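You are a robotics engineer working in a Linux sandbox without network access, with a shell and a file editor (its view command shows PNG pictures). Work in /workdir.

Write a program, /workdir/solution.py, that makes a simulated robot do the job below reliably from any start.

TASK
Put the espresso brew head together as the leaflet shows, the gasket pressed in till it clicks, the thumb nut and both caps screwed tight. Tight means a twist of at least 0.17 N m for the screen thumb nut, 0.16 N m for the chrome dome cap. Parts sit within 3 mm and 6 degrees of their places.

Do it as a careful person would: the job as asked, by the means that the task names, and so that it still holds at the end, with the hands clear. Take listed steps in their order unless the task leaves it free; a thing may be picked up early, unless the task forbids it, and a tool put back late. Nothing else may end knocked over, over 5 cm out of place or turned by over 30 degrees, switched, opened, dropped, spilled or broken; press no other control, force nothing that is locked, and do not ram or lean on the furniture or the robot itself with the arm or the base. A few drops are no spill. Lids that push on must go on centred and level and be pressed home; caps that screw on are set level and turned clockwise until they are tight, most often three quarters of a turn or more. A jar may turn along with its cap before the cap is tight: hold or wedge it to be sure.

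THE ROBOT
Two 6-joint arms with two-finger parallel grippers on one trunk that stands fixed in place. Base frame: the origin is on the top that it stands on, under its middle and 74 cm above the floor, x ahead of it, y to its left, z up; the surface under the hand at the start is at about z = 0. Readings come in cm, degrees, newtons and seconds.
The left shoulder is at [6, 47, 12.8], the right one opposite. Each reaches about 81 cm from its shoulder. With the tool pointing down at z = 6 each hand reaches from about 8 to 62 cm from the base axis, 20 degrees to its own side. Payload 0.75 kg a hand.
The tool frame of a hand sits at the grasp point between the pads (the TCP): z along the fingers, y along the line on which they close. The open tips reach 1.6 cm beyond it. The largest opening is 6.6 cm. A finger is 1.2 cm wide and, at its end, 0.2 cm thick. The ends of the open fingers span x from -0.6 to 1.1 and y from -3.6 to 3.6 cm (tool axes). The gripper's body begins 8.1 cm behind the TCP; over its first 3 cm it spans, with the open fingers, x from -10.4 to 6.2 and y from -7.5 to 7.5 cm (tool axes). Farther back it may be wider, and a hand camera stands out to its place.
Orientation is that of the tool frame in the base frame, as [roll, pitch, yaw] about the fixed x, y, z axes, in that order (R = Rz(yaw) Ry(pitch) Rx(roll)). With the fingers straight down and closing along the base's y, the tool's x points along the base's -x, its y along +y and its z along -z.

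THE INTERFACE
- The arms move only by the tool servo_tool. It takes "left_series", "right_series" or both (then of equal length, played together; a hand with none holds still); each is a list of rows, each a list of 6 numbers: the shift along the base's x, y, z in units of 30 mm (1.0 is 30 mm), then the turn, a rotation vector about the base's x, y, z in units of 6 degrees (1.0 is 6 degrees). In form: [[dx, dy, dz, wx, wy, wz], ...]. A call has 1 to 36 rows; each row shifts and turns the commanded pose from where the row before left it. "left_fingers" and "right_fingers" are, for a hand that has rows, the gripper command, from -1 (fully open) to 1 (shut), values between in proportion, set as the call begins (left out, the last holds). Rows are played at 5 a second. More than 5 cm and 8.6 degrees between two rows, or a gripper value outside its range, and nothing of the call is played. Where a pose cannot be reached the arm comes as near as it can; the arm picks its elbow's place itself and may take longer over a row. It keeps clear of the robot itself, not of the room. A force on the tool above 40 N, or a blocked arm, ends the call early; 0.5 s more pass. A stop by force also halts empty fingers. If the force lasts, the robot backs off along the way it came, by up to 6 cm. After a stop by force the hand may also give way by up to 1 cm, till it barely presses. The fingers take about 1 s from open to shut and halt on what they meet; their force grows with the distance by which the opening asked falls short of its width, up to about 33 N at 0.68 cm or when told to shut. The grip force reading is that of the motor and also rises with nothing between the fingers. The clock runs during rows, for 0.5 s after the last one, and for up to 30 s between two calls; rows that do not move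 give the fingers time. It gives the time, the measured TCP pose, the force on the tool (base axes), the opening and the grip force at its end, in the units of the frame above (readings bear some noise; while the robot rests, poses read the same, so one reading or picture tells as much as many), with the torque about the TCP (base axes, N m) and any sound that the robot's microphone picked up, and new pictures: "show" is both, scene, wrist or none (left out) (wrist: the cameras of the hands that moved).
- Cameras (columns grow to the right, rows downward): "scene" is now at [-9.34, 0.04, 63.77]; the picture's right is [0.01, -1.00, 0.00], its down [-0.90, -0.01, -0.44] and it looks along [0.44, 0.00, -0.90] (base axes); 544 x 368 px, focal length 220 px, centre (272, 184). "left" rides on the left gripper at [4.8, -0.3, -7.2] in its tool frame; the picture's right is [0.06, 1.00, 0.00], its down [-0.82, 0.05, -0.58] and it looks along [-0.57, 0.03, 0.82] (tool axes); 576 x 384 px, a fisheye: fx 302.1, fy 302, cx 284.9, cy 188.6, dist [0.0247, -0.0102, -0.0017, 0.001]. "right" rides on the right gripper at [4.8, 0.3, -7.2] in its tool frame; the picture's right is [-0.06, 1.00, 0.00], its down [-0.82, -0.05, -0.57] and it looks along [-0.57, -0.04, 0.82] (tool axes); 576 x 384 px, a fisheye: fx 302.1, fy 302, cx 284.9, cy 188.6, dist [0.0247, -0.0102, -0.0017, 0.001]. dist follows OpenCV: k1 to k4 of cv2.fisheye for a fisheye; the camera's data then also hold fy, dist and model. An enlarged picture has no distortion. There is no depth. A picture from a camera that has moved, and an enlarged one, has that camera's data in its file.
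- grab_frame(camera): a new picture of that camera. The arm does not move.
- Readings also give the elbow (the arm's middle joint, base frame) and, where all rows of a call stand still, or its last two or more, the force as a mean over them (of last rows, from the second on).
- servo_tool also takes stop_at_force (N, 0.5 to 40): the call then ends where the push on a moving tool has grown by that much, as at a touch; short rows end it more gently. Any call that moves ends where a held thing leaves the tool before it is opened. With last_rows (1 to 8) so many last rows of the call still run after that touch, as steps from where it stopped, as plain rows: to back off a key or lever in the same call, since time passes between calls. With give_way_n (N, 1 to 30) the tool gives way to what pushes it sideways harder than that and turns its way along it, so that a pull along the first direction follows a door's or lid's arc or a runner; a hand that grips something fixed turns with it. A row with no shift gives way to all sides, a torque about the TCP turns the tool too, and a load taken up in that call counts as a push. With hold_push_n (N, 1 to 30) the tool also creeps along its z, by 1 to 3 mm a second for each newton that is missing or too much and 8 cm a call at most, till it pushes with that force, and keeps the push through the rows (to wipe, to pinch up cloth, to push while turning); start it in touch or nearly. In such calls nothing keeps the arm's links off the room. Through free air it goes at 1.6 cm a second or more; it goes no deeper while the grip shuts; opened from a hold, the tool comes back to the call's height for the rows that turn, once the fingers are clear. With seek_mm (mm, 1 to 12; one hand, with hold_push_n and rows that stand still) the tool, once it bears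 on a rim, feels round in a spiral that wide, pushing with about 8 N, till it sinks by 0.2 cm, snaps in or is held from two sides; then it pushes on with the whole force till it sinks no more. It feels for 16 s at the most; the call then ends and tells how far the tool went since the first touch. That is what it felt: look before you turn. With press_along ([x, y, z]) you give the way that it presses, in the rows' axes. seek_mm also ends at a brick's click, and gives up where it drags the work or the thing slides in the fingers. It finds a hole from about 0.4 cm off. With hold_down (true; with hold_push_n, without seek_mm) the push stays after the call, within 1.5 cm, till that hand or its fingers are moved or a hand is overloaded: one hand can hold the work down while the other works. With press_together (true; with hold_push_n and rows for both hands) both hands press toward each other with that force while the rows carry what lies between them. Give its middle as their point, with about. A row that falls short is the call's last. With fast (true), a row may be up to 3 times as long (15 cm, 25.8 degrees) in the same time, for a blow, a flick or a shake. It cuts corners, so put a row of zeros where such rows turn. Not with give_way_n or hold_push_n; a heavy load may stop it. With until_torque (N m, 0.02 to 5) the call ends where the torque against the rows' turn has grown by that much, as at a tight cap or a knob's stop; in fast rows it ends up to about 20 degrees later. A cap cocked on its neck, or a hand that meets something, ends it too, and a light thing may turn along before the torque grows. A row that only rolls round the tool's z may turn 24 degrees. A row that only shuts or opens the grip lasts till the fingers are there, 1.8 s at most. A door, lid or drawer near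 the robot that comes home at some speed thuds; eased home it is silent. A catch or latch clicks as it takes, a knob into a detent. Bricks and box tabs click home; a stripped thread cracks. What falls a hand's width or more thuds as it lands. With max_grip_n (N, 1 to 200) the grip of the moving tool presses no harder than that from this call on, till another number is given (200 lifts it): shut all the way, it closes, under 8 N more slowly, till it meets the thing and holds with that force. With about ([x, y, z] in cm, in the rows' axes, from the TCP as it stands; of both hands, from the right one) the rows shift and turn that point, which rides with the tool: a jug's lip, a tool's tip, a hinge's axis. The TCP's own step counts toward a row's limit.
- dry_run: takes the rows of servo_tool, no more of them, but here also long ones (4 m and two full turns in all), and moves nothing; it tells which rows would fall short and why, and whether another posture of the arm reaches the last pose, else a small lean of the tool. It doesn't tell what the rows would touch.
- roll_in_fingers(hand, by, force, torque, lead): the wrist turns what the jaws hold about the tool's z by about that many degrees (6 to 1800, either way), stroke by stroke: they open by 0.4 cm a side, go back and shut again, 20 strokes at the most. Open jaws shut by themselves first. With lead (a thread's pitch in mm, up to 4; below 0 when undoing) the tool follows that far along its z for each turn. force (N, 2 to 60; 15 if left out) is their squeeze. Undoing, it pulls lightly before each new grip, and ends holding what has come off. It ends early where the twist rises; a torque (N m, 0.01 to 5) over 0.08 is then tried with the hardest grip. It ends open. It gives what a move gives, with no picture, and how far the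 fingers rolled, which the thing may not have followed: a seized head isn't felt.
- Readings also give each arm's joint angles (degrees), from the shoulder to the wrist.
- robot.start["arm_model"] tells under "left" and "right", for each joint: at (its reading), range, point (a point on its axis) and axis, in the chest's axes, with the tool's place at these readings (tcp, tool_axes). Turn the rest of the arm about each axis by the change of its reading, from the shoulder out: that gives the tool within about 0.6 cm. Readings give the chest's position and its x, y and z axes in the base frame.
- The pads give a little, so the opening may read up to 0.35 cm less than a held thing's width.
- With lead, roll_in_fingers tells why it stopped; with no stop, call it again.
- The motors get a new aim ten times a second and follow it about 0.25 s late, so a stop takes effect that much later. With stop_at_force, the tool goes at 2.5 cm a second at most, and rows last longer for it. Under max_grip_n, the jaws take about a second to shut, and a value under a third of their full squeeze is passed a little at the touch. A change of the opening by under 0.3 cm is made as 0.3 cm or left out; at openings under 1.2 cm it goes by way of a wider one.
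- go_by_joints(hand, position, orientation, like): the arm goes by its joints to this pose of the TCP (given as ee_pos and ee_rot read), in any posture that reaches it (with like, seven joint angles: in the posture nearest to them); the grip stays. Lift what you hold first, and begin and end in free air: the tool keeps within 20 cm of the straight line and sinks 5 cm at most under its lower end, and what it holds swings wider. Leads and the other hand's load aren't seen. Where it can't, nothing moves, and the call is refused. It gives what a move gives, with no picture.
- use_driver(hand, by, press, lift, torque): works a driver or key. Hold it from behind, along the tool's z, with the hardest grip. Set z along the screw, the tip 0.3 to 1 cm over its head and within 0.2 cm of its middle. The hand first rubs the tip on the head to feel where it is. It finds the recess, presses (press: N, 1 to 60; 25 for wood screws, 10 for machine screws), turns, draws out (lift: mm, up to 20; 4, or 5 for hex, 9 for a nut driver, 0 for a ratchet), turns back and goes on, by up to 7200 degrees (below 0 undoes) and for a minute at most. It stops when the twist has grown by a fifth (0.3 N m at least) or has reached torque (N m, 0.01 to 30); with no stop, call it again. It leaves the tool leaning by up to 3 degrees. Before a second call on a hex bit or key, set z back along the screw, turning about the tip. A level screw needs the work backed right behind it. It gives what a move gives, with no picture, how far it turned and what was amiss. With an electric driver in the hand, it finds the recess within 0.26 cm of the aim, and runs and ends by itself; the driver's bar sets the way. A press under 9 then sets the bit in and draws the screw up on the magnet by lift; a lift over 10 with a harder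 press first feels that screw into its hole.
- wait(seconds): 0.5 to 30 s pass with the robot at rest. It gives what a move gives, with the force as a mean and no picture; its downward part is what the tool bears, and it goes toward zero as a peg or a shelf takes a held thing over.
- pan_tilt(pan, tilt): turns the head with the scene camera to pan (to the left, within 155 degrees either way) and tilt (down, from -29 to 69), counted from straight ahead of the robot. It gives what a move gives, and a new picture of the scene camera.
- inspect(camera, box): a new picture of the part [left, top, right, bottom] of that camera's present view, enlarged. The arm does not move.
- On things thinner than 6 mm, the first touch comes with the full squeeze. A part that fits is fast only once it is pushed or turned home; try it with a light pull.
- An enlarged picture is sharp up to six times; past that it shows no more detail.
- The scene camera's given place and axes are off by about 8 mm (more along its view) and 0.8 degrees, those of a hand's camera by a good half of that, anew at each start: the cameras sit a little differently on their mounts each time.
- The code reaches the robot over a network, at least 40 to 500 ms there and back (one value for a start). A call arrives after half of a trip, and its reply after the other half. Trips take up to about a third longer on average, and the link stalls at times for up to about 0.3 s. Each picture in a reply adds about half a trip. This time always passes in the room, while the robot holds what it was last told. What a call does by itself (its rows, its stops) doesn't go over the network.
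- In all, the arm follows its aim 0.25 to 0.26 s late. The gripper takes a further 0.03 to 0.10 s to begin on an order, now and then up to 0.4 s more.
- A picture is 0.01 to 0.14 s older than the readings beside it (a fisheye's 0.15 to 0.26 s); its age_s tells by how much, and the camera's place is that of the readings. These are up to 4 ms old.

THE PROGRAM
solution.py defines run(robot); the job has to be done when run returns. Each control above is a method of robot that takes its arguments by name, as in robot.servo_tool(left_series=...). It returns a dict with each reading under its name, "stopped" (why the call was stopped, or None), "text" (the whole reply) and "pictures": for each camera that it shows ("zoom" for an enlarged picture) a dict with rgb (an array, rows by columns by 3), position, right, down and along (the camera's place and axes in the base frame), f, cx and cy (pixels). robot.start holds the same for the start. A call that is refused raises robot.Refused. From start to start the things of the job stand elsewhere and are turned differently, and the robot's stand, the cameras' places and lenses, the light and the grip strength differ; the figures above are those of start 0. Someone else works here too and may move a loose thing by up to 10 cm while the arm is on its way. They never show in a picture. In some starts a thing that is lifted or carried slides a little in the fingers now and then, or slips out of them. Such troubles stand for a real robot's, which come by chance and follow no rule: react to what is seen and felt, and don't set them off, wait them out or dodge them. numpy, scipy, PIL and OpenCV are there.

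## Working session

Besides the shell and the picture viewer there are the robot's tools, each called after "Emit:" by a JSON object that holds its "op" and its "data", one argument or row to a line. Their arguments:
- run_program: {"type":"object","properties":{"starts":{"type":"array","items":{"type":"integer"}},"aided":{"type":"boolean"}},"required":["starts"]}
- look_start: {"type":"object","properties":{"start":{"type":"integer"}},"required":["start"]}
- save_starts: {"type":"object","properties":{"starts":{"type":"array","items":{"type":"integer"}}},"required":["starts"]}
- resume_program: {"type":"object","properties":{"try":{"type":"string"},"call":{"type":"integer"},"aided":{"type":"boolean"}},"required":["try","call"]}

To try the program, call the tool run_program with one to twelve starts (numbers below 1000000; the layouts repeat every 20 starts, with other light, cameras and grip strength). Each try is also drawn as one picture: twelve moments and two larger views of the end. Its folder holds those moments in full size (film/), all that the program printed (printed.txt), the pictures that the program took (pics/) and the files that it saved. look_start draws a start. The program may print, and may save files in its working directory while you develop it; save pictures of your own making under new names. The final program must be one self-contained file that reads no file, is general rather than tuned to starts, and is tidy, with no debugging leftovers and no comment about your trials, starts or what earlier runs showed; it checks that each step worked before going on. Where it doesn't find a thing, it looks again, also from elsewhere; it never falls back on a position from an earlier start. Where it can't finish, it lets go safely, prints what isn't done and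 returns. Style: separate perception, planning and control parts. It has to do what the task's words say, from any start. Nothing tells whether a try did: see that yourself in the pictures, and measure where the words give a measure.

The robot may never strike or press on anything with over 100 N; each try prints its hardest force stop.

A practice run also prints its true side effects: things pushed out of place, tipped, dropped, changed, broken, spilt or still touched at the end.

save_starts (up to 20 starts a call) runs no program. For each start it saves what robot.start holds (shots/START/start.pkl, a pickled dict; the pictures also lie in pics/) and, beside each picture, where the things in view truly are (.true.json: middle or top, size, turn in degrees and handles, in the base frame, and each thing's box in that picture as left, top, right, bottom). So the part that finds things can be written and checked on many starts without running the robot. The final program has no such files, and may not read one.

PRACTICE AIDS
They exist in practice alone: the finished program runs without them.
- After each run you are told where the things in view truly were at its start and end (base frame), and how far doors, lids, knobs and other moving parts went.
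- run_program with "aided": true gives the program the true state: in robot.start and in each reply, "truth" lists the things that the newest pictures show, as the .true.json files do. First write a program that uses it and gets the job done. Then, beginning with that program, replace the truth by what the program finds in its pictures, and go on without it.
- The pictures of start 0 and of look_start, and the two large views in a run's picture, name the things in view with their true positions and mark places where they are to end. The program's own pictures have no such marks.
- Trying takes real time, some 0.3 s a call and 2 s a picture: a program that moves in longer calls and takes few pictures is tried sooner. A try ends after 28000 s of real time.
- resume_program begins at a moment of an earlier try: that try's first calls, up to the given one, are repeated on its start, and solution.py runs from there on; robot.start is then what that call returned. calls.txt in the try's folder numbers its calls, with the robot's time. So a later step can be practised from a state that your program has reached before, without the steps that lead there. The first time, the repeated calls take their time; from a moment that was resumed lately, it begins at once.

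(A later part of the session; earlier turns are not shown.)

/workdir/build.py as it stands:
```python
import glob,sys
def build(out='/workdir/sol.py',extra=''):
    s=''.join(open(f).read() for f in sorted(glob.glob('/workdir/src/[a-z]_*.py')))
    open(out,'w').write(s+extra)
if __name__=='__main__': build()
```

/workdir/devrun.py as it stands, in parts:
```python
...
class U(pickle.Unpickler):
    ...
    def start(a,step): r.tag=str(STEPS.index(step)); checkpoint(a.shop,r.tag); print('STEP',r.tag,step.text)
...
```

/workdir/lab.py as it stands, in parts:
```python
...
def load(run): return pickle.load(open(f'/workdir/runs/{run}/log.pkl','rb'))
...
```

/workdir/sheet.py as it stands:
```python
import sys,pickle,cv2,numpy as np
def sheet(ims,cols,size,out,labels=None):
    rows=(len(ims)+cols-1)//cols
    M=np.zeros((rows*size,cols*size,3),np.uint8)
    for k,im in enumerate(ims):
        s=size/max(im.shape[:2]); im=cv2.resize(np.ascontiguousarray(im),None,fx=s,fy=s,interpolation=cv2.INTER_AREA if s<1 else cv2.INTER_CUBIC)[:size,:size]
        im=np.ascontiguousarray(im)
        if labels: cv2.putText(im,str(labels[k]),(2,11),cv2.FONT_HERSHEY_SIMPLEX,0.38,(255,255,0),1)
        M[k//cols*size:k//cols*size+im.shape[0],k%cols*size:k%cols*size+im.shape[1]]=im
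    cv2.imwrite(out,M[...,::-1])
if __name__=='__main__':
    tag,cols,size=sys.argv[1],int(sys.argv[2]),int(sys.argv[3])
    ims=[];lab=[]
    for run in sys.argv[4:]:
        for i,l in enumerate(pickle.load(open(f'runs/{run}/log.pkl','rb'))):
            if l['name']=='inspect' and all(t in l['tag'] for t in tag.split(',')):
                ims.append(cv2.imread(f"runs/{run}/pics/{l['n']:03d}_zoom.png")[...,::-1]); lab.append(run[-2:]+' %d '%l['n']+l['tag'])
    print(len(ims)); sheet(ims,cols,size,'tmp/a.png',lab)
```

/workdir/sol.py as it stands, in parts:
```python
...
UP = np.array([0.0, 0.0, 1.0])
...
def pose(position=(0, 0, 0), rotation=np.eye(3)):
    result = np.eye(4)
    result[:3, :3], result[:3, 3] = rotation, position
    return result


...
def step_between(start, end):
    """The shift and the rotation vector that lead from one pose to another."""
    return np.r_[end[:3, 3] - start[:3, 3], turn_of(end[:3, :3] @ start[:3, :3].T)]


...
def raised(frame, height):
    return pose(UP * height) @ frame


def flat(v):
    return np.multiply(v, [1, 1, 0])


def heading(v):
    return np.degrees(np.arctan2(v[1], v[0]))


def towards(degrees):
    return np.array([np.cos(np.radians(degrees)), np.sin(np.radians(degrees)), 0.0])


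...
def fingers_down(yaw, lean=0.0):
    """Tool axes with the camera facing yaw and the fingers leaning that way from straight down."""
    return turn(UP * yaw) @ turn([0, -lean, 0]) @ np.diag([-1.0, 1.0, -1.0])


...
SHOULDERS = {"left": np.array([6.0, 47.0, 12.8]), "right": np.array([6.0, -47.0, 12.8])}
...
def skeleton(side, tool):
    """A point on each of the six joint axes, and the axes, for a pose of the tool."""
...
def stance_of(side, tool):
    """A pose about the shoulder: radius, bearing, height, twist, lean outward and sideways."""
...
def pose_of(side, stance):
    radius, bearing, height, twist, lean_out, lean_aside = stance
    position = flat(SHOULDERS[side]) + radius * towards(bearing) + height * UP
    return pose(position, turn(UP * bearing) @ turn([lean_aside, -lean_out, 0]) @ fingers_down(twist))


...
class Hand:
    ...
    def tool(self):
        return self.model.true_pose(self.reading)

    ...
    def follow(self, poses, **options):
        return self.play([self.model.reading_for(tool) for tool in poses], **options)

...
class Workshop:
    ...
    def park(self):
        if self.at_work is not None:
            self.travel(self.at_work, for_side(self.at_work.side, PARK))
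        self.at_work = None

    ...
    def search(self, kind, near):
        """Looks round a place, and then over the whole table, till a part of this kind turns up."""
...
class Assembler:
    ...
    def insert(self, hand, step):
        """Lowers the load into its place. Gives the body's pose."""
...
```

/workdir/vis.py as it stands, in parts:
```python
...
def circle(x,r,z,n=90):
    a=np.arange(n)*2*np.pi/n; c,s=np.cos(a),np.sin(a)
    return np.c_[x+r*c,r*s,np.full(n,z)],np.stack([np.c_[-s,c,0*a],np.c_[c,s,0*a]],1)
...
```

```bash
cd /workdir && cut -c1-200 runs/029_start11/printed.txt | sed -n '/STEP 3/,$p' | head -48; echo; cut -c1-200 runs/029_start17/printed.txt | sed -n '/STEP 4/,$p' | head -60
```

```text
STEP 3 thumb nut on the stud
 159 take left thumb nut [11.58  4.32  0.  ] twist 0 lean 0 cost 1.8
  163 part 0.81 [11.71  4.36  0.1 ] T[11.5, 4.5] z[0.0, 1.4] tilt0
  166 part 0.00 SETBACK T[7.7, -4.1] z[0.0, 1.4] tilt0
thumb nut on the stud: the thumb nut is not where it was seen
  166 SEARCH thumb nut [11.72  4.3   3.73]
 169 take right thumb nut [ 7.91 -4.36  0.  ] twist 15 lean 16 cost 8.4
  174 part 0.77 [ 8.11 -4.13  0.02] T[7.7, -4.1] z[0.0, 1.4] tilt0
  177 part 0.76 [ 8.08 -4.16 -0.02] T[7.7, -4.1] z[0.0, 1.4] tilt0
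  181 load 0.80 gap 2.23 top [-0.34  0.01  0.6 ] axis [-15.4   0.1] foot [ 7.89 -4.16  0.01] T[7.5, -4.1] z[0.0, 1.4] tilt0
   !! call 182 play<follow<travel<put_down ["right hand out of reach, approached as far as the arm can: row 26 (row 26: the arm would meet the robot's body; short by 2.7 cm and 0.0 degrees)"]
  183 load 0.67 gap 2.23 top [-0.34  0.01  0.6 ] axis [-15.1   0.4] foot [-9.9  -9.09 15.05] T[-10.5, -9.2] z[15.0, 16.5] tilt1
   !! call 184 play<nudge<approach<put_down ["right hand out of reach, approached as far as the arm can: row 1 (row 1: the arm would meet the robot's body; short by 1.3 cm and 0.0 degrees)"]
   !! call 185 play<nudge<settle<approach ["right hand out of reach, approached as far as the arm can: row 1 (row 1: the arm would meet the robot's body; short by 0.9 cm and 0.0 degrees)"]
   !! call 186 play<nudge<settle<approach ["right hand out of reach, approached as far as the arm can: row 1 (row 1: the arm would meet the robot's body; short by 1.0 cm and 0.0 degrees)"]
   !! call 187 play<nudge<settle<approach ["right hand out of reach, approached as far as the arm can: row 1 (row 1: the arm would meet the robot's body; short by 1.0 cm and 0.0 degrees)"]
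   !! call 188 play<nudge<settle<approach ["right hand out of reach, approached as far as the arm can: row 1 (row 1: the arm would meet the robot's body; short by 1.0 cm and 0.0 degrees)"]
   !! call 189 play<nudge<settle<approach ["right hand out of reach, approached as far as the arm can: row 1 (row 1: the arm would meet the robot's body; short by 1.0 cm and 0.0 degrees)"]
   !! call 190 play<nudge<settle<approach ["right hand out of reach, approached as far as the arm can: row 1 (row 1: the arm would meet the robot's body; short by 1.0 cm and 0.0 degrees)"]
   !! call 191 play<nudge<step_down<lower ["right hand out of reach, approached as far as the arm can: row 1 (row 1: the arm would meet the robot's body; short by 2.5 cm and 0.0 degrees)"]
   !! call 192 play<nudge<step_down<lower ["right hand out of reach, approached as far as the arm can: row 1 (row 1: the arm would meet the robot's body; short by 2.6 cm and 0.0 degrees)"]
   !! call 193 play<nudge<step_down<lower ["right hand out of reach, approached as far as the arm can: row 1 (row 1: the arm would meet the robot's body; short by 2.5 cm and 0.0 degrees)"]
   !! call 194 play<nudge<step_down<lower ["right hand out of reach, approached as far as the arm can: row 1 (row 1: the arm would meet the robot's body; short by 2.6 cm and 0.0 degrees)"]
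   !! call 195 play<nudge<step_down<lower ["right hand out of reach, approached as far as the arm can: row 1 (row 1: the arm would meet the robot's body; short by 2.6 cm and 0.0 degrees)"]
   !! call 196 play<nudge<step_down<lower ["right hand out of reach, approached as far as the arm can: row 1 (row 1: the arm would meet the robot's body; short by 2.5 cm and 0.0 degrees)"]
   !! call 197 play<nudge<step_down<lower ["right hand out of reach, approached as far as the arm can: row 1 (row 1: the arm would meet the robot's body; short by 2.6 cm and 0.0 degrees)"]
   !! call 198 play<nudge<step_down<lower ["right hand out of reach, approached as far as the arm can: row 1 (row 1: the arm would meet the robot's body; short by 2.6 cm and 0.0 degrees)"]
   !! call 199 play<nudge<step_down<lower ["right hand out of reach, approached as far as the arm can: row 1 (row 1: the arm would meet the robot's body; short by 2.6 cm and 0.0 degrees)"]
   !! call 200 play<nudge<step_down<lower ["right hand out of reach, approached as far as the arm can: row 1 (row 1: the arm would meet the robot's body; short by 2.5 cm and 0.0 degrees)"]
   !! call 201 play<nudge<step_down<lower ["right hand out of reach, approached as far as the arm can: row 1 (row 1: the arm would meet the robot's body; short by 2.6 cm and 0.0 degrees)"]
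   !! call 202 play<nudge<step_down<lower ["right hand out of reach, approached as far as the arm can: row 1 (row 1: the arm would meet the robot's body; short by 2.5 cm and 0.0 degrees)"]
   !! call 203 play<nudge<step_down<lower ["right hand out of reach, approached as far as the arm can: row 1 (row 1: the arm would meet the robot's body; short by 2.5 cm and 0.0 degrees)"]
   !! call 204 play<nudge<step_down<lower ["right hand out of reach, approached as far as the arm can: row 1 (row 1: the arm would meet the robot's body; short by 2.6 cm and 0.0 degrees)"]
   !! call 205 play<nudge<step_down<lower ["right hand out of reach, approached as far as the arm can: row 1 (row 1: the arm would meet the robot's body; short by 2.5 cm and 0.0 degrees)"]
   !! call 206 play<nudge<step_down<lower ["right hand out of reach, approached as far as the arm can: row 1 (row 1: the arm would meet the robot's body; short by 2.6 cm and 0.0 degrees)"]
   !! call 207 play<nudge<step_down<lower ["right hand out of reach, approached as far as the arm can: row 1 (row 1: the arm would meet the robot's body; short by 2.5 cm and 0.0 degrees)"]
   !! call 208 play<nudge<step_down<lower ["right hand out of reach, approached as far as the arm can: row 1 (row 1: the arm would meet the robot's body; short by 2.5 cm and 0.0 degrees)"]
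   !! call 209 play<nudge<step_down<lower ["right hand out of reach, approached as far as the arm can: row 1 (row 1: the arm would meet the robot's body; short by 2.6 cm and 0.0 degrees)"]
   !! call 210 play<nudge<step_down<lower ["right hand out of reach, approached as far as the arm can: row 1 (row 1: the arm would meet the robot's body; short by 2.6 cm and 0.0 degrees)"]
   !! call 211 play<nudge<step_down<lower ["right hand out of reach, approached as far as the arm can: row 1 (row 1: the arm would meet the robot's body; short by 2.6 cm and 0.0 degrees)"]
   !! call 212 play<nudge<step_down<lower ["right hand out of reach, approached as far as the arm can: row 1 (row 1: the arm would meet the robot's body; short by 2.5 cm and 0.0 degrees)"]
   !! call 213 play<nudge<step_down<lower ["right hand out of reach, approached as far as the arm can: row 1 (row 1: the arm would meet the robot's body; short by 2.5 cm and 0.0 degrees)"]
   !! call 214 play<nudge<step_down<lower ["right hand out of reach, approached as far as the arm can: row 1 (row 1: the arm would meet the robot's body; short by 2.6 cm and 0.0 degrees)"]
   !! call 215 play<nudge<step_down<lower ["right hand out of reach, approached as far as the arm can: row 1 (row 1: the arm would meet the robot's body; short by 2.5 cm and 0.0 degrees)"]
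   !! call 216 play<nudge<step_down<lower ["right hand out of reach, approached as far as the arm can: row 1 (row 1: the arm would meet the robot's body; short by 2.5 cm and 0.0 degrees)"]
  216 lowered left 15.57 miss [-3.05  7.9 ] push -0.6
   !! call 217 play<set_gap<let_go<put_down ['heard: thud']
   !! call 218 play<nudge<rise<let_go ["right hand out of reach, approached as far as the arm can: row 1 (row 1: the arm would meet the robot's body; short by 1.4 cm and 0.0 degrees)"]

STEP 4 pin into the middle port
 328 take right valve pin [ 26.65 -15.76   0.  ] twist 0 lean 0 cost 0.0
  333 part 0.76 [ 26.72 -15.61  -0.08] T[26.4, -15.6] z[0.0, 4.0] tilt0
  336 part 0.81 [ 26.67 -15.62  -0.08] T[26.4, -15.6] z[0.0, 4.0] tilt0
  344 load 0.78 gap 1.09 top [ 0.2  -0.    0.34] axis [0.2 0.2] foot [ 26.74 -15.55  -0.09] T[26.4, -15.6] z[0.0, 4.0] tilt0
  346 load 0.81 gap 1.09 top [ 0.19 -0.    0.35] axis [0.5 0.2] foot [27.77  2.2  10.48] T[27.5, 2.1] z[10.6, 14.7] tilt1
  347 body [0.82 0.72] [137, 1342] [25.86  3.11 -0.09] yaw -28.4 tilt 0.4 T[25.6, 3.1] z[0.0, 8.1] tilt0 yaw-29.0
  358 lowered left -0.13 miss [0.06 0.01] push 1.3
  361 body [0.73 0.71] [116, 1305] [25.84  3.11 -0.09] yaw -28.4 tilt 0.5 T[25.6, 3.1] z[0.0, 8.1] tilt0 yaw-29.0
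  362 onbody 0.76 [ 0.01 -0.09 -0.05] at 5.00 tilt 0.1 T[27.5, 2.0] z[5.0, 9.0] tilt0
== CK 5 call 362 t 702.5 cpu 40
STEP 5 spring over the pin
 362 take right valve spring [ 32.11 -22.67   0.  ] twist 30 lean 0 cost 1.9
  366 part 0.62 [ 32.14 -22.8   -0.  ] T[31.8, -22.8] z[0.0, 2.4] tilt0
  369 part 0.66 [ 32.07 -22.83  -0.  ] T[31.8, -22.8] z[0.0, 2.4] tilt0
  373 load 0.46 gap 1.64 top [ 0.21 -0.    0.46] axis [-0.2  0. ] foot [ 31.99 -22.81  -0.  ] T[31.8, -22.8] z[0.0, 2.4] tilt0
  375 load 0.67 gap 1.63 top [0.16 0.   0.49] axis [-0.2  0.1] foot [27.73  2.07 11.31] T[27.4, 2.0] z[11.2, 13.7] tilt1
  376 body [0.9  0.73] [126, 1374] [25.85  3.12 -0.08] yaw -28.4 tilt 0.5 T[25.6, 3.1] z[0.0, 8.1] tilt0 yaw-29.0
  387 lowered left -0.04 miss [ 0.03 -0.03] push 1.6
  390 body [0.77 0.69] [117, 1335] [25.83  3.11 -0.11] yaw -28.4 tilt 0.4 T[25.6, 3.1] z[0.0, 8.1] tilt0 yaw-29.0
  391 onbody 0.59 [ 0.05  0.   -0.2 ] at 6.60 tilt 0.4 T[27.5, 2.1] z[6.6, 9.0] tilt0
== CK 6 call 391 t 749.6 cpu 46
STEP 6 filter into the end port
 391 take right jet filter [ 19.59 -44.77   0.  ] twist 120 lean 20 cost 7.5
  395 part 0.73 [ 19.36 -44.9   -0.05] T[19.1, -44.9] z[0.0, 4.0] tilt0
  398 part 0.75 [ 19.33 -44.93  -0.09] T[19.1, -44.9] z[0.0, 4.0] tilt0
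   !! call 399 play<nudge<settle<take ["right hand out of reach, approached as far as the arm can: row 1 (row 1: the arm would meet the robot's body; short by 0.9 cm and 0.0 degrees)"]
   !! call 400 play<nudge<settle<take ["right hand out of reach, approached as far as the arm can: row 1 (row 1: the arm would meet the robot's body; short by 0.9 cm and 0.0 degrees)"]
   !! call 401 play<nudge<settle<take ["right hand out of reach, approached as far as the arm can: row 1 (row 1: the arm would meet the robot's body; short by 0.9 cm and 0.0 degrees)"]
   !! call 402 play<nudge<settle<take ["right hand out of reach, approached as far as the arm can: row 1 (row 1: the arm would meet the robot's body; short by 0.9 cm and 0.0 degrees)"]
   !! call 403 play<nudge<settle<take ["right hand out of reach, approached as far as the arm can: row 1 (row 1: the arm would meet the robot's body; short by 0.9 cm and 0.0 degrees)"]
   !! call 404 play<nudge<settle<take ["right hand out of reach, approached as far as the arm can: row 1 (row 1: the arm would meet the robot's body; short by 0.9 cm and 0.0 degrees)"]
filter into the end port: the fingers did not find the jet filter
  407 SEARCH jet filter [ 19.27 -45.09   9.97]
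 410 take right jet filter [ 19.41 -45.01   0.  ] twist 120 lean 20 cost 8.4
   !! call 411 play<follow<travel<take ["right hand out of reach, approached as far as the arm can: row 9 (row 9: the arm would meet the robot's body; short by 2.0 cm and 0.0 degrees)"]
  414 part 0.71 [ 19.37 -44.9   -0.07] T[19.1, -44.9] z[0.0, 4.0] tilt0
   !! call 416 play<nudge<settle<approach ["right hand out of reach, approached as far as the arm can: row 1 (row 1: the arm would meet the robot's body; short by 0.6 cm and 0.0 degrees)"]
   !! call 417 play<nudge<settle<approach ["right hand out of reach, approached as far as the arm can: row 1 (row 1: the arm would meet the robot's body; short by 0.7 cm and 0.0 degrees)"]
   !! call 418 play<nudge<settle<approach ["right hand out of reach, approached as far as the arm can: row 1 (row 1: the arm would meet the robot's body; short by 0.6 cm and 0.0 degrees)"]
   !! call 419 play<nudge<settle<approach ["right hand out of reach, approached as far as the arm can: row 1 (row 1: the arm would meet the robot's body; short by 0.6 cm and 0.0 degrees)"]
   !! call 420 play<nudge<settle<approach ["right hand out of reach, approached as far as the arm can: row 1 (row 1: the arm would meet the robot's body; short by 0.5 cm and 0.0 degrees)"]
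   !! call 421 play<nudge<settle<approach ["right hand out of reach, approached as far as the arm can: row 1 (row 1: the arm would meet the robot's body; short by 0.6 cm and 0.0 degrees)"]
  422 part 0.76 [ 19.32 -44.88  -0.09] T[19.1, -44.9] z[0.0, 4.0] tilt0
   !! call 423 play<nudge<settle<take ["right hand out of reach, approached as far as the arm can: row 1 (row 1: the arm would meet the robot's body; short by 0.7 cm and 0.0 degrees)"]
   !! call 424 play<nudge<settle<take ["right hand out of reach, approached as far as the arm can: row 1 (row 1: the arm would meet the robot's body; short by 0.7 cm and 0.0 degrees)"]
   !! call 425 play<nudge<settle<take ["right hand out of reach, approached as far as the arm can: row 1 (row 1: the arm would meet the robot's body; short by 0.7 cm and 0.0 degrees)"]
   !! call 426 play<nudge<settle<take ["right hand out of reach, approached as far as the arm can: row 1 (row 1: the arm would meet the robot's body; short by 0.7 cm and 0.0 degrees)"]
   !! call 427 play<nudge<settle<take ["right hand out of reach, approached as far as the arm can: row 1 (row 1: the arm would meet the robot's body; short by 0.7 cm and 0.0 degrees)"]
   !! call 428 play<nudge<settle<take ["right hand out of reach, approached as far as the arm can: row 1 (row 1: the arm would meet the robot's body; short by 0.7 cm and 0.0 degrees)"]
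filter into the end port: the fingers did not find the jet filter
  431 SEARCH jet filter [ 19.18 -45.05  10.25]
 434 take right jet filter [ 19.44 -45.02   0.  ] twist -120 lean 20 cost 8.3
   !! call 436 play<follow<travel<take ["right hand out of reach, approached as far as the arm can: row 2 (row 2: the arm would meet the robot's body; short by 2.0 cm and 0.0 degrees)"]
  439 part 0.74 [ 19.37 -45.03  -0.03] T[19.1, -44.9] z[0.0, 4.0] tilt0
   !! call 440 play<nudge<approach<take ["right hand out of reach, approached as far as the arm can: row 2 (row 2: the arm would meet the robot's body; short by 0.6 cm and 0.0 degrees)"]
   !! call 441 play<nudge<settle<approach ["right hand out of reach, approached as far as the arm can: row 1 (row 1: the arm would meet the robot's body; short by 0.7 cm and 0.0 degrees)"]
   !! call 442 play<nudge<settle<approach ["right hand out of reach, approached as far as the arm can: row 1 (row 1: the arm would meet the robot's body; short by 0.7 cm and 0.0 degrees)"]
   !! call 443 play<nudge<settle<approach ["right hand out of reach, approached as far as the arm can: row 1 (row 1: the arm would meet the robot's body; short by 0.7 cm and 0.0 degrees)"]
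   !! call 444 play<nudge<settle<approach ["right hand out of reach, approached as far as the arm can: row 1 (row 1: the arm would meet the robot's body; short by 0.7 cm and 0.0 degrees)"]
```

```bash
cd /workdir && cat > probe1.py <<'E'
import pickle,numpy as np,itertools,re
import sol
from sol import *
def main(robot):
    shop=Workshop(robot); L,H=shop.hands
    for hand in shop.hands:
        x,y,_=hand.tool[:3,3]
        hand.follow([pose((min(x,33),y,31),fingers_down(0))],rest=0); shop.at_work=hand; shop.park()
    out=[]
    def dry(goal):
        top=raised(goal,15)
        a,b=stance_of('right',H.command),stance_of('right',top)
        mid=b.copy(); mid[0]=np.clip(b[0],24,36); mid[2]=22
        ps=[pose_of('right',s) for s in np.linspace(a,mid,9)[1:]]+[pose_of('right',s) for s in np.linspace(mid,b,5)[1:]]+[raised(goal,h) for h in range(14,-1,-1)]
        rows=[];c=H.command
        for p in ps: rows.append(list(step_between(c,p)/[3,3,3,6,6,6])); c=p
        try: r=robot.dry_run(right_series=rows)
        except robot.Refused as e: r={'text':'REFUSED '+str(e)}
        out.append((ps,{k:v for k,v in r.items() if k!='pictures'}))
        if len(out) in(1,2,3,200): print(r)
    rng=np.random.default_rng(int(abs(robot.start['left_ee_pos'][0])*100))
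    for k in range(250):
        b=rng.uniform(-50,110); r=rng.uniform(9,20)
        p=flat(SHOULDERS['right'])+r*towards(b)+UP*1
        dry(pose(p,fingers_down(b+rng.uniform(-150,150),rng.uniform(-25,25))))
    for k in range(200):
        p=np.array([rng.uniform(-6,16),rng.uniform(-18,8),1]); b=heading(p-SHOULDERS['right'])
        dry(pose(p,fingers_down(b+rng.uniform(-150,150),rng.uniform(-15,25))))
    pickle.dump(out,open('dry.pkl','wb'))
E
cat > solution.py <<'E'
import sys; sys.path.insert(0,'/workdir')
import probe1
def run(robot): probe1.main(robot)
E
```

```text
(no output)
```

Emit:
{"op": "run_program", "data": {
  "starts": [17,11,14,2],
  "aided": true
}}

```text
start 17: the program ran to its end; ended at 122 s after 454 calls; force stops 0; side effects: none; picture: runs/030_start17/film.png
truly, at the start (base frame, cm): brew head body middle [25.6, 3.2, 4.1], turned -29.0 degrees; brass diffuser middle [7.0, 17.6, 0.8], turned -66.0 degrees; shower screen middle [29.0, 20.6, 0.6], turned 105.0 degrees; brass valve pin middle [26.4, -15.6, 2.0], turned 80.0 degrees; valve spring middle [31.8, -22.8, 1.2], turned -41.0 degrees; blue jet filter middle [19.1, -44.9, 2.0], turned -31.0 degrees; group gasket middle [46.4, 32.9, 0.8], turned -62.0 degrees; screen thumb nut middle [9.5, 27.4, 0.7], turned 6.0 degrees; chrome dome cap middle [43.1, -27.4, 1.7], turned -158.0 degrees; chrome dome cap middle [36.2, -18.0, 1.7], turned -14.0 degrees; leaflet middle [56.9, 2.2, 13.3], turned -102.0 degrees
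truly, at the end (base frame, cm): brew head body middle [25.6, 3.2, 4.1], turned -29.0 degrees; brass diffuser middle [7.0, 17.6, 0.8], turned -66.0 degrees; shower screen middle [29.0, 20.6, 0.6], turned 105.0 degrees; brass valve pin middle [26.4, -15.6, 2.0], turned 80.0 degrees; valve spring middle [31.8, -22.8, 1.2], turned -41.0 degrees; blue jet filter middle [19.1, -44.9, 2.0], turned -31.0 degrees; group gasket middle [46.4, 32.9, 0.8], turned -62.0 degrees; screen thumb nut middle [9.5, 27.4, 0.7], turned 6.0 degrees; chrome dome cap middle [43.1, -27.4, 1.7], turned -158.0 degrees; chrome dome cap middle [36.2, -18.0, 1.7], turned -14.0 degrees
0, 'tilt': 0, 'foot_top_z': [0.0, 4.0]}, {'name': 'group gasket', 'centre': [46.4, 32.9, 0.8], 'size': [5.6, 5.5, 1.5], 'yaw': -62.0, 'tilt': 0, 'foot_top_z': [0.0, 1.5]}, {'name': 'screen thumb nut', 'centre': [9.5, 27.4, 0.7], 'size': [2.4, 2.3, 1.4], 'yaw': 6.0, 'tilt': 0, 'foot_top_z': [0.0, 1.4]}, {'name': 'chrome dome cap', 'centre': [43.1, -27.4, 1.7], 'size': [3.2, 3.2, 3.3], 'yaw': -158.0, 'tilt': 0, 'foot_top_z': [0.0, 3.3]}, {'name': 'chrome dome cap', 'centre': [36.2, -18.0, 1.7], 'size': [3.2, 3.2, 3.3], 'yaw': -14.0, 'tilt': 0, 'foot_top_z': [0.0, 3.3]}], 'pictures': {}}
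{'stopped': None, 'text': "right hand would fall short: row 24, 25, 26, 27 (row 24: the arm would meet the robot's body; short by 0.7 cm and 0.0 degrees; no clear posture reaches the last pose from here; it does with the tool turned by [-2.0, 15.0, -1.0] degrees about the base axes)", 'right hand would fall short': "row 24, 25, 26, 27 (row 24: the arm would meet the robot's body; short by 0.7 cm and 0.0 degrees; no clear posture reaches the last pose from here; it does with the tool turned by [-2.0, 15.0, -1.0] degrees about the base axes)", 'truth': [{'name': 'brew head body', 'centre': [25.6, 3.2, 4.1], 'size': [24.0, 13.0, 8.1], 'yaw': -29.0, 'tilt': 0, 'foot_top_z': [0.0, 8.1]}, {'name': 'brass diffuser', 'centre': [7.0, 17.6, 0.8], 'size': [4.0, 3.8, 1.6], 'yaw': -66.0, 'tilt': 0, 'foot_top_z': [0.0, 1.6]}, {'name': 'shower screen', 'centre': [29.0, 20.6, 0.6], 'size': [4.4, 4.4, 1.2], 'yaw': 105.0, 'tilt': 0, 'foot_top_z': [0.0, 1.2]}, {'name': 'brass valve pin', 'centre': [26.4, -15.6, 2.0], 'size': [1.8, 1.8, 4.0], 'yaw': 80.0, 'tilt': 0, 'foot_top_z': [0.0, 4.0]}, {'name': 'valve spring', 'centre': [31.8, -22.8, 1.2], 'size': [1.8, 1.7, 2.4], 'yaw': -41.0, 'tilt': 0, 'foot_top_z': [0.0, 2.4]}, {'name': 'blue jet filter', 'centre': [19.1, -44.9, 2.0], 'size': [1.4, 1.4, 4.0], 'yaw': -31.0, 'tilt': 0, 'foot_top_z': [0.0, 4.0]}, {'name': 'group gasket', 'centre': [46.4, 32.9, 0.8], 'size': [5.6, 5.5, 1.5], 'yaw': -62.0, 'tilt': 0, 'foot_top_z': [0.0, 1.5]}, {'name': 'screen thumb nut', 'centre': [9.5, 27.4, 0.7], 'size': [2.4, 2.3, 1.4], 'yaw': 6.0, 'tilt': 0, 'foot_top_z': [0.0, 1.4]}, {'name': 'chrome dome cap', 'centre': [43.1, -27.4, 1.7], 'size': [3.2, 3.2, 3.3], 'yaw': -158.0, 'tilt': 0, 'foot_top_z': [0.0, 3.3]}, {'name': 'chrome dome cap', 'centre': [36.2,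 -18.0, 1.7], 'size': [3.2, 3.2, 3.3], 'yaw': -14.0, 'tilt': 0, 'foot_top_z': [0.0, 3.3]}], 'pictures': {}}

start 11: the program ran to its end; ended at 60 s after 454 calls; force stops 0; side effects: none; picture: runs/030_start11/film.png
truly, at the start (base frame, cm): brew head body middle [27.8, -0.7, 4.1], turned -2.0 degrees; brass diffuser middle [5.8, 21.6, 0.8], turned 27.0 degrees; shower screen middle [33.6, 32.6, 0.6], turned 30.0 degrees; brass valve pin middle [3.8, -14.7, 2.0], turned 13.0 degrees; valve spring middle [33.5, -44.2, 1.2], turned 122.0 degrees; blue jet filter middle [37.4, -13.9, 2.0], turned 141.0 degrees; group gasket middle [27.3, 12.7, 0.8], turned -135.0 degrees; screen thumb nut middle [11.5, 4.5, 0.7], turned 24.0 degrees; chrome dome cap middle [13.4, -21.5, 1.7], turned 108.0 degrees; chrome dome cap middle [32.9, -29.3, 1.7], turned -153.0 degrees; leaflet middle [57.5, -5.9, 13.3], turned -93.0 degrees
truly, at the end (base frame, cm): brew head body middle [27.8, -0.7, 4.1], turned -2.0 degrees; brass diffuser middle [5.8, 21.6, 0.8], turned 27.0 degrees; shower screen middle [33.6, 32.6, 0.6], turned 30.0 degrees; brass valve pin middle [3.8, -14.7, 2.0], turned 13.0 degrees; valve spring middle [33.5, -44.2, 1.2], turned 122.0 degrees; blue jet filter middle [37.4, -13.9, 2.0], turned 141.0 degrees; group gasket middle [27.3, 12.7, 0.8], turned -135.0 degrees; screen thumb nut middle [11.5, 4.5, 0.7], turned 24.0 degrees; chrome dome cap middle [13.4, -21.5, 1.7], turned 108.0 degrees; chrome dome cap middle [32.9, -29.3, 1.7], turned -153.0 degrees
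', 'centre': [33.6, 32.6, 0.6], 'size': [4.4, 4.4, 1.2], 'yaw': 30.0, 'tilt': 0, 'foot_top_z': [0.0, 1.2]}, {'name': 'brass valve pin', 'centre': [3.8, -14.7, 2.0], 'size': [1.8, 1.8, 4.0], 'yaw': 13.0, 'tilt': 0, 'foot_top_z': [0.0, 4.0]}, {'name': 'valve spring', 'centre': [33.5, -44.2, 1.2], 'size': [1.8, 1.7, 2.4], 'yaw': 122.0, 'tilt': 0, 'foot_top_z': [0.0, 2.4]}, {'name': 'blue jet filter', 'centre': [37.4, -13.9, 2.0], 'size': [1.4, 1.4, 4.0], 'yaw': 141.0, 'tilt': 0, 'foot_top_z': [0.0, 4.0]}, {'name': 'group gasket', 'centre': [27.3, 12.7, 0.8], 'size': [5.6, 5.5, 1.5], 'yaw': -135.0, 'tilt': 0, 'foot_top_z': [0.0, 1.5]}, {'name': 'screen thumb nut', 'centre': [11.5, 4.5, 0.7], 'size': [2.4, 2.3, 1.4], 'yaw': 24.0, 'tilt': 0, 'foot_top_z': [0.0, 1.4]}, {'name': 'chrome dome cap', 'centre': [13.4, -21.5, 1.7], 'size': [3.2, 3.2, 3.3], 'yaw': 108.0, 'tilt': 0, 'foot_top_z': [0.0, 3.3]}, {'name': 'chrome dome cap', 'centre': [32.9, -29.3, 1.7], 'size': [3.2, 3.2, 3.3], 'yaw': -153.0, 'tilt': 0, 'foot_top_z': [0.0, 3.3]}], 'pictures': {}}
{'stopped': None, 'text': 'every row is in reach', 'every row is in reach': '', 'truth': [{'name': 'brew head body', 'centre': [27.8, -0.7, 4.1], 'size': [24.0, 13.0, 8.1], 'yaw': -2.0, 'tilt': 0, 'foot_top_z': [0.0, 8.1]}, {'name': 'brass diffuser', 'centre': [5.8, 21.6, 0.8], 'size': [4.0, 3.8, 1.6], 'yaw': 27.0, 'tilt': 0, 'foot_top_z': [0.0, 1.6]}, {'name': 'shower screen', 'centre': [33.6, 32.6, 0.6], 'size': [4.4, 4.4, 1.2], 'yaw': 30.0, 'tilt': 0, 'foot_top_z': [0.0, 1.2]}, {'name': 'brass valve pin', 'centre': [3.8, -14.7, 2.0], 'size': [1.8, 1.8, 4.0], 'yaw': 13.0, 'tilt': 0, 'foot_top_z': [0.0, 4.0]}, {'name': 'valve spring', 'centre': [33.5, -44.2, 1.2], 'size': [1.8, 1.7, 2.4], 'yaw': 122.0, 'tilt': 0, 'foot_top_z': [0.0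, 2.4]}, {'name': 'blue jet filter', 'centre': [37.4, -13.9, 2.0], 'size': [1.4, 1.4, 4.0], 'yaw': 141.0, 'tilt': 0, 'foot_top_z': [0.0, 4.0]}, {'name': 'group gasket', 'centre': [27.3, 12.7, 0.8], 'size': [5.6, 5.5, 1.5], 'yaw': -135.0, 'tilt': 0, 'foot_top_z': [0.0, 1.5]}, {'name': 'screen thumb nut', 'centre': [11.5, 4.5, 0.7], 'size': [2.4, 2.3, 1.4], 'yaw': 24.0, 'tilt': 0, 'foot_top_z': [0.0, 1.4]}, {'name': 'chrome dome cap', 'centre': [13.4, -21.5, 1.7], 'size': [3.2, 3.2, 3.3], 'yaw': 108.0, 'tilt': 0, 'foot_top_z': [0.0, 3.3]}, {'name': 'chrome dome cap', 'centre': [32.9, -29.3, 1.7], 'size': [3.2, 3.2, 3.3], 'yaw': -153.0, 'tilt': 0, 'foot_top_z': [0.0, 3.3]}], 'pictures': {}}

start 14: the program ran to its end; ended at 136 s after 454 calls; force stops 0; side effects: none; picture: runs/030_start14/film.png
truly, at the start (base frame, cm): brew head body middle [28.5, -1.5, 4.1], turned -19.0 degrees; brass diffuser middle [20.3, 17.5, 0.8], turned -2.0 degrees; shower screen middle [26.5, 25.4, 0.6], turned -129.0 degrees; brass valve pin middle [27.9, -40.2, 2.0], turned -171.0 degrees; valve spring middle [15.8, -21.3, 1.2], turned 52.0 degrees; blue jet filter middle [32.3, -17.8, 2.0], turned 111.0 degrees; group gasket middle [35.7, 17.1, 0.8], turned -110.0 degrees; screen thumb nut middle [31.0, 35.6, 0.7], turned 44.0 degrees; chrome dome cap middle [37.9, -32.0, 1.7], turned 7.0 degrees; chrome dome cap middle [9.3, -15.9, 1.7], turned 62.0 degrees; leaflet middle [58.8, -13.0, 13.3], turned -84.0 degrees
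truly, at the end (base frame, cm): brew head body middle [28.5, -1.5, 4.1], turned -19.0 degrees; brass diffuser middle [20.3, 17.5, 0.8], turned -2.0 degrees; shower screen middle [26.5, 25.4, 0.6], turned -129.0 degrees; brass valve pin middle [27.9, -40.2, 2.0], turned -171.0 degrees; valve spring middle [15.8, -21.3, 1.2], turned 52.0 degrees; blue jet filter middle [32.3, -17.8, 2.0], turned 111.0 degrees; group gasket middle [35.7, 17.1, 0.8], turned -110.0 degrees; screen thumb nut middle [31.0, 35.6, 0.7], turned 44.0 degrees; chrome dome cap middle [37.9, -32.0, 1.7], turned 7.0 degrees; chrome dome cap middle [9.3, -15.9, 1.7], turned 62.0 degrees
.0, 2.4]}, {'name': 'blue jet filter', 'centre': [32.3, -17.8, 2.0], 'size': [1.4, 1.4, 4.0], 'yaw': 111.0, 'tilt': 0, 'foot_top_z': [0.0, 4.0]}, {'name': 'group gasket', 'centre': [35.7, 17.1, 0.8], 'size': [5.6, 5.5, 1.5], 'yaw': -110.0, 'tilt': 0, 'foot_top_z': [0.0, 1.5]}, {'name': 'screen thumb nut', 'centre': [31.0, 35.6, 0.7], 'size': [2.4, 2.3, 1.4], 'yaw': 44.0, 'tilt': 0, 'foot_top_z': [0.0, 1.4]}, {'name': 'chrome dome cap', 'centre': [37.9, -32.0, 1.7], 'size': [3.2, 3.2, 3.3], 'yaw': 7.0, 'tilt': 0, 'foot_top_z': [0.0, 3.3]}, {'name': 'chrome dome cap', 'centre': [9.3, -15.9, 1.7], 'size': [3.2, 3.2, 3.3], 'yaw': 62.0, 'tilt': 0, 'foot_top_z': [0.0, 3.3]}], 'pictures': {}}
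{'stopped': None, 'text': "right hand would fall short: row 17, 18, 19, 20, 21, 22, 23, 24, 25, 26, 27 (row 17: the arm would meet the robot's body; short by 0.4 cm and 0.0 degrees; no clear posture reaches the last pose from here)", 'right hand would fall short': "row 17, 18, 19, 20, 21, 22, 23, 24, 25, 26, 27 (row 17: the arm would meet the robot's body; short by 0.4 cm and 0.0 degrees; no clear posture reaches the last pose from here)", 'truth': [{'name': 'brew head body', 'centre': [28.5, -1.5, 4.1], 'size': [24.0, 13.0, 8.1], 'yaw': -19.0, 'tilt': 0, 'foot_top_z': [0.0, 8.1]}, {'name': 'brass diffuser', 'centre': [20.3, 17.5, 0.8], 'size': [4.0, 3.8, 1.6], 'yaw': -2.0, 'tilt': 0, 'foot_top_z': [0.0, 1.6]}, {'name': 'shower screen', 'centre': [26.5, 25.4, 0.6], 'size': [4.4, 4.4, 1.2], 'yaw': -129.0, 'tilt': 0, 'foot_top_z': [0.0, 1.2]}, {'name': 'brass valve pin', 'centre': [27.9, -40.2, 2.0], 'size': [1.8, 1.8, 4.0], 'yaw': -171.0, 'tilt': 0, 'foot_top_z': [0.0, 4.0]}, {'name': 'valve spring', 'centre': [15.8, -21.3, 1.2], 'size': [1.8, 1.7, 2.4], 'yaw': 52.0, 'tilt': 0, 'foot_top_z': [0.0, 2.4]}, {'name': 'blue jet filter', 'centre': [32.3, -17.8, 2.0], 'size': [1.4, 1.4, 4.0], 'yaw': 111.0, 'tilt': 0, 'foot_top_z': [0.0, 4.0]}, {'name': 'group gasket', 'centre': [35.7, 17.1, 0.8], 'size': [5.6, 5.5, 1.5], 'yaw': -110.0, 'tilt': 0, 'foot_top_z': [0.0, 1.5]}, {'name': 'screen thumb nut', 'centre': [31.0, 35.6, 0.7], 'size': [2.4, 2.3, 1.4], 'yaw': 44.0, 'tilt': 0, 'foot_top_z': [0.0, 1.4]}, {'name': 'chrome dome cap', 'centre': [37.9, -32.0, 1.7], 'size': [3.2, 3.2, 3.3], 'yaw': 7.0, 'tilt': 0, 'foot_top_z': [0.0, 3.3]}, {'name': 'chrome dome cap', 'centre': [9.3, -15.9, 1.7], 'size': [3.2, 3.2, 3.3], 'yaw': 62.0, 'tilt': 0, 'foot_top_z': [0.0, 3.3]}], 'pictures':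 {}}

start 2: the program ran to its end; ended at 147 s after 454 calls; force stops 0; side effects: none; picture: runs/030_start2/film.png
truly, at the start (base frame, cm): brew head body middle [29.2, -5.3, 4.1], turned -132.0 degrees; brass diffuser middle [9.8, 10.2, 0.8], turned 113.0 degrees; shower screen middle [27.1, 21.5, 0.6], turned -47.0 degrees; brass valve pin middle [20.7, -41.0, 2.0], turned -132.0 degrees; valve spring middle [13.1, -25.6, 1.2], turned -179.0 degrees; blue jet filter middle [13.4, -18.4, 2.0], turned 157.0 degrees; group gasket middle [34.4, 32.2, 0.8], turned 67.0 degrees; screen thumb nut middle [15.4, 21.2, 0.7], turned 10.0 degrees; chrome dome cap middle [30.0, -26.9, 1.7], turned 52.0 degrees; chrome dome cap middle [8.1, -31.3, 1.7], turned 15.0 degrees; leaflet middle [59.0, -5.9, 13.3], turned -97.0 degrees
truly, at the end (base frame, cm): brew head body middle [29.2, -5.3, 4.1], turned -132.0 degrees; brass diffuser middle [9.8, 10.2, 0.8], turned 113.0 degrees; shower screen middle [27.1, 21.5, 0.6], turned -47.0 degrees; brass valve pin middle [20.7, -41.0, 2.0], turned -132.0 degrees; valve spring middle [13.1, -25.6, 1.2], turned -179.0 degrees; blue jet filter middle [13.4, -18.4, 2.0], turned 157.0 degrees; group gasket middle [34.4, 32.2, 0.8], turned 67.0 degrees; screen thumb nut middle [15.4, 21.2, 0.7], turned 10.0 degrees; chrome dome cap middle [30.0, -26.9, 1.7], turned 52.0 degrees; chrome dome cap middle [8.1, -31.3, 1.7], turned 15.0 degrees
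'centre': [27.1, 21.5, 0.6], 'size': [4.4, 4.4, 1.2], 'yaw': -47.0, 'tilt': 0, 'foot_top_z': [0.0, 1.2]}, {'name': 'brass valve pin', 'centre': [20.7, -41.0, 2.0], 'size': [1.8, 1.8, 4.0], 'yaw': -132.0, 'tilt': 0, 'foot_top_z': [0.0, 4.0]}, {'name': 'valve spring', 'centre': [13.1, -25.6, 1.2], 'size': [1.8, 1.7, 2.4], 'yaw': -179.0, 'tilt': 0, 'foot_top_z': [0.0, 2.4]}, {'name': 'blue jet filter', 'centre': [13.4, -18.4, 2.0], 'size': [1.4, 1.4, 4.0], 'yaw': 157.0, 'tilt': 0, 'foot_top_z': [0.0, 4.0]}, {'name': 'group gasket', 'centre': [34.4, 32.2, 0.8], 'size': [5.6, 5.5, 1.5], 'yaw': 67.0, 'tilt': 0, 'foot_top_z': [0.0, 1.5]}, {'name': 'screen thumb nut', 'centre': [15.4, 21.2, 0.7], 'size': [2.4, 2.3, 1.4], 'yaw': 10.0, 'tilt': 0, 'foot_top_z': [0.0, 1.4]}, {'name': 'chrome dome cap', 'centre': [30.0, -26.9, 1.7], 'size': [3.2, 3.2, 3.3], 'yaw': 52.0, 'tilt': 0, 'foot_top_z': [0.0, 3.3]}, {'name': 'chrome dome cap', 'centre': [8.1, -31.3, 1.7], 'size': [3.2, 3.2, 3.3], 'yaw': 15.0, 'tilt': 0, 'foot_top_z': [0.0, 3.3]}], 'pictures': {}}
{'stopped': None, 'text': 'every row is in reach', 'every row is in reach': '', 'truth': [{'name': 'brew head body', 'centre': [29.2, -5.3, 4.1], 'size': [24.0, 13.0, 8.1], 'yaw': -132.0, 'tilt': 0, 'foot_top_z': [0.0, 8.1]}, {'name': 'brass diffuser', 'centre': [9.8, 10.2, 0.8], 'size': [4.0, 3.8, 1.6], 'yaw': 113.0, 'tilt': 0, 'foot_top_z': [0.0, 1.6]}, {'name': 'shower screen', 'centre': [27.1, 21.5, 0.6], 'size': [4.4, 4.4, 1.2], 'yaw': -47.0, 'tilt': 0, 'foot_top_z': [0.0, 1.2]}, {'name': 'brass valve pin', 'centre': [20.7, -41.0, 2.0], 'size': [1.8, 1.8, 4.0], 'yaw': -132.0, 'tilt': 0, 'foot_top_z': [0.0, 4.0]}, {'name': 'valve spring', 'centre': [13.1, -25.6, 1.2], 'size': [1.8, 1.7, 2.4], 'yaw': -179.0, 'tilt': 0, 'foot_top_z':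 [0.0, 2.4]}, {'name': 'blue jet filter', 'centre': [13.4, -18.4, 2.0], 'size': [1.4, 1.4, 4.0], 'yaw': 157.0, 'tilt': 0, 'foot_top_z': [0.0, 4.0]}, {'name': 'group gasket', 'centre': [34.4, 32.2, 0.8], 'size': [5.6, 5.5, 1.5], 'yaw': 67.0, 'tilt': 0, 'foot_top_z': [0.0, 1.5]}, {'name': 'screen thumb nut', 'centre': [15.4, 21.2, 0.7], 'size': [2.4, 2.3, 1.4], 'yaw': 10.0, 'tilt': 0, 'foot_top_z': [0.0, 1.4]}, {'name': 'chrome dome cap', 'centre': [30.0, -26.9, 1.7], 'size': [3.2, 3.2, 3.3], 'yaw': 52.0, 'tilt': 0, 'foot_top_z': [0.0, 3.3]}, {'name': 'chrome dome cap', 'centre': [8.1, -31.3, 1.7], 'size': [3.2, 3.2, 3.3], 'yaw': 15.0, 'tilt': 0, 'foot_top_z': [0.0, 3.3]}], 'pictures': {}}
```

```bash
cd /workdir && cat > w1.py <<'E'
from lab import *
import re,collections
import matplotlib
E
python3 -c "import matplotlib" 2>&1 | tail -1
cat > w1.py <<'E'
from lab import *
import re,collections
D=[]
for d in glob.glob('runs/030_*/dry.pkl'):
    for k,(ps,r) in enumerate(pickle.load(open(d,'rb'))):
        m=re.search(r'\(row (\d+): ([^;]*);',r['text'])
        D.append((k<250,ps,int(m[1])-1 if m else None,m[2] if m else r['text'][:30]))
print(collections.Counter((a,why) for a,_,_,why in D))
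pickle.dump(D,open('tmp/dry.pkl','wb'))
# near the shoulder: table of wrist radius vs tcp radius
rows=[]
for near,ps,f,why in D:
    if not near: continue
    for i,p in enumerate(ps[:(f+1 if f is not None else 99)]):
        if i<8: continue
        s=stance_of('right',p); w=skeleton('right',p)[0][3]-SHOULDERS['right']
        rows.append([*s,norm(w[:2]),w[2],i==f])
rows=np.array(rows); F=rows[:,-1]>0
print(F.sum(),len(rows))
def grid(a,b,ea,eb,sel):
    print('     ',' '.join('%5.0f'%x for x in eb[:-1]))
    for lo,hi in zip(ea,ea[1:]):
        print('%5.0f'%lo,' '.join('%2d/%-2d'%(((a>=lo)&(a<hi)&(b>=l)&(b<h)&sel&F).sum(),min(99,((a>=lo)&(a<hi)&(b>=l)&(b<h)&sel&~F).sum())) for l,h in zip(eb,eb[1:])))
grid(rows[:,2],rows[:,0],np.arange(0,20,2),np.arange(9,21,1),rows[:,0]>0)
grid(rows[:,3],rows[:,0],np.arange(-160,161,40),np.arange(9,21,1),rows[:,0]>0)
grid(rows[:,2],rows[:,6],np.arange(0,20,2),np.arange(2,26,2),rows[:,0]>0)
E
python3 w1.py
```

```text
ModuleNotFoundError: No module named 'matplotlib'
Counter({(True, "the arm would meet the robot's body"): 748, (False, 'every row is in reach'): 427, (False, "the arm would meet the robot's body"): 367, (True, 'every row is in reach'): 252, (False, 'joint 5 at its end (1 is at the shoulder)'): 5, (False, 'the arm is stretched'): 1})
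748 14164
          9    10    11    12    13    14    15    16    17    18    19
    0  0/0   0/0   0/0   0/1   0/4   1/8   1/9   1/34 13/37  5/83  3/76
    2  0/0   0/0   0/0   2/3   0/8   7/19  7/22 21/77 16/99  7/99  6/99
    4  0/0   0/0   0/0   2/6   7/12  6/34 20/43 36/99 18/99  2/99  0/99
    6  0/0   0/0   0/0   4/10  6/24 29/55 35/91 17/99  0/99  0/99  0/99
    8 30/0  56/1  84/3  79/35 68/51 52/99 14/99  0/99  0/99  0/99  0/99
   10 41/74 27/99  2/99  1/99  0/99  0/99  0/99  0/99  0/99  0/99  0/99
   12 17/99  4/99  0/99  0/99  0/99  0/99  0/99  0/99  0/99  0/99  0/99
   14  1/99  0/99  0/99  0/99  0/99  0/99  0/99  0/99  0/99  0/99  0/99
   16  0/89  0/87  0/86  0/99  0/99  0/99  0/99  0/99  0/99  0/99  0/99
          9    10    11    12    13    14    15    16    17    18    19
 -160 13/80  4/26  8/56  6/46  5/49 15/99  6/99  4/99  6/99  4/99  3/99
 -120 10/50 10/63 10/70  9/67  8/71 19/99 13/99 11/99  5/99  1/99  1/99
  -80 12/52  6/39 13/90 12/90 11/89  9/82 11/99 19/99  5/99  3/99  1/99
  -40  5/35 14/93 13/91 12/99 12/99  8/99  8/99  4/99  8/99  1/99  2/99
    0 15/98 16/99  8/57 17/99  8/99  8/99 11/99  6/99  2/99  3/99  2/99
   40 14/71 16/99 14/98 17/99 12/99  6/66  8/99 11/99 10/99  0/99  0/99
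   80 12/58 13/79 12/85  7/51 12/99 16/99 16/99 11/99 11/99  1/99  0/99
  120  8/50  8/54  8/56  8/64 13/99 14/99  4/59  9/99  0/73  1/99  0/82
          2     4     6     8    10    12    14    16    18    20    22
    0  0/0   0/0   0/0   0/0   1/0   8/2   3/16  2/33 10/72  0/63  0/47
    2  0/0   0/0   0/0   3/0   6/5  15/27 10/40  8/73 18/99  6/99  0/94
    4  0/0   0/0   4/2   7/11 11/19 10/56 24/70 25/99  9/99  1/99  0/94
    6  0/0   1/1   3/9   7/23 10/41 13/77 30/99 22/99  4/99  1/99  0/94
    8  3/1   6/3  18/20 29/39 80/63 100/99 79/99 46/99 19/99  2/99  0/94
   10  1/6   3/15 14/58 19/99 24/99  9/99  1/99  0/99  0/99  0/99  0/94
   12  1/9   2/21  4/80 11/99  2/99  1/99  0/99  0/99  0/99  0/99  0/94
   14  0/10  0/24  1/87  0/99  0/99  0/99  0/99  0/99  0/99  0/99  0/94
   16  0/5   0/15  0/50  0/99  0/99  0/99  0/99  0/99  0/99  0/99  0/99
```

```bash
cd /workdir && cat > w2.py <<'E'
from lab import *
D=pickle.load(open('tmp/dry.pkl','rb'))
im=np.full((700,1400,3),255,np.uint8)
for near,ps,f,why in D:
    g=ps[-1]
    if near: c=(int(350-(g[1,3]+47)*15),int(500-(g[0,3]-6)*15))
    else: c=(int(950-(g[1,3])*22),int(480-(g[0,3])*22))
    if f is None: col=(0,200,0)
    else:
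        z=ps[f][2,3]; col=(255,0,0) if z<4 else (0,0,255) if z<12 else (0,0,0)
    cv2.circle(im,c,3,col,-1)
    if not near:
        w=g[:3,3]-20*g[:3,2]
cv2.drawMarker(im,(350,500),(0,0,0)); cv2.drawMarker(im,(950,480),(255,0,255))
for r in(10,15,20): cv2.circle(im,(350,500),r*15,(150,150,150)); cv2.circle(im,(950,480),(r-5)*22,(150,150,150))
cv2.imwrite('tmp/a.png',im)
E
python3 w2.py
```

```text
(no output)
```

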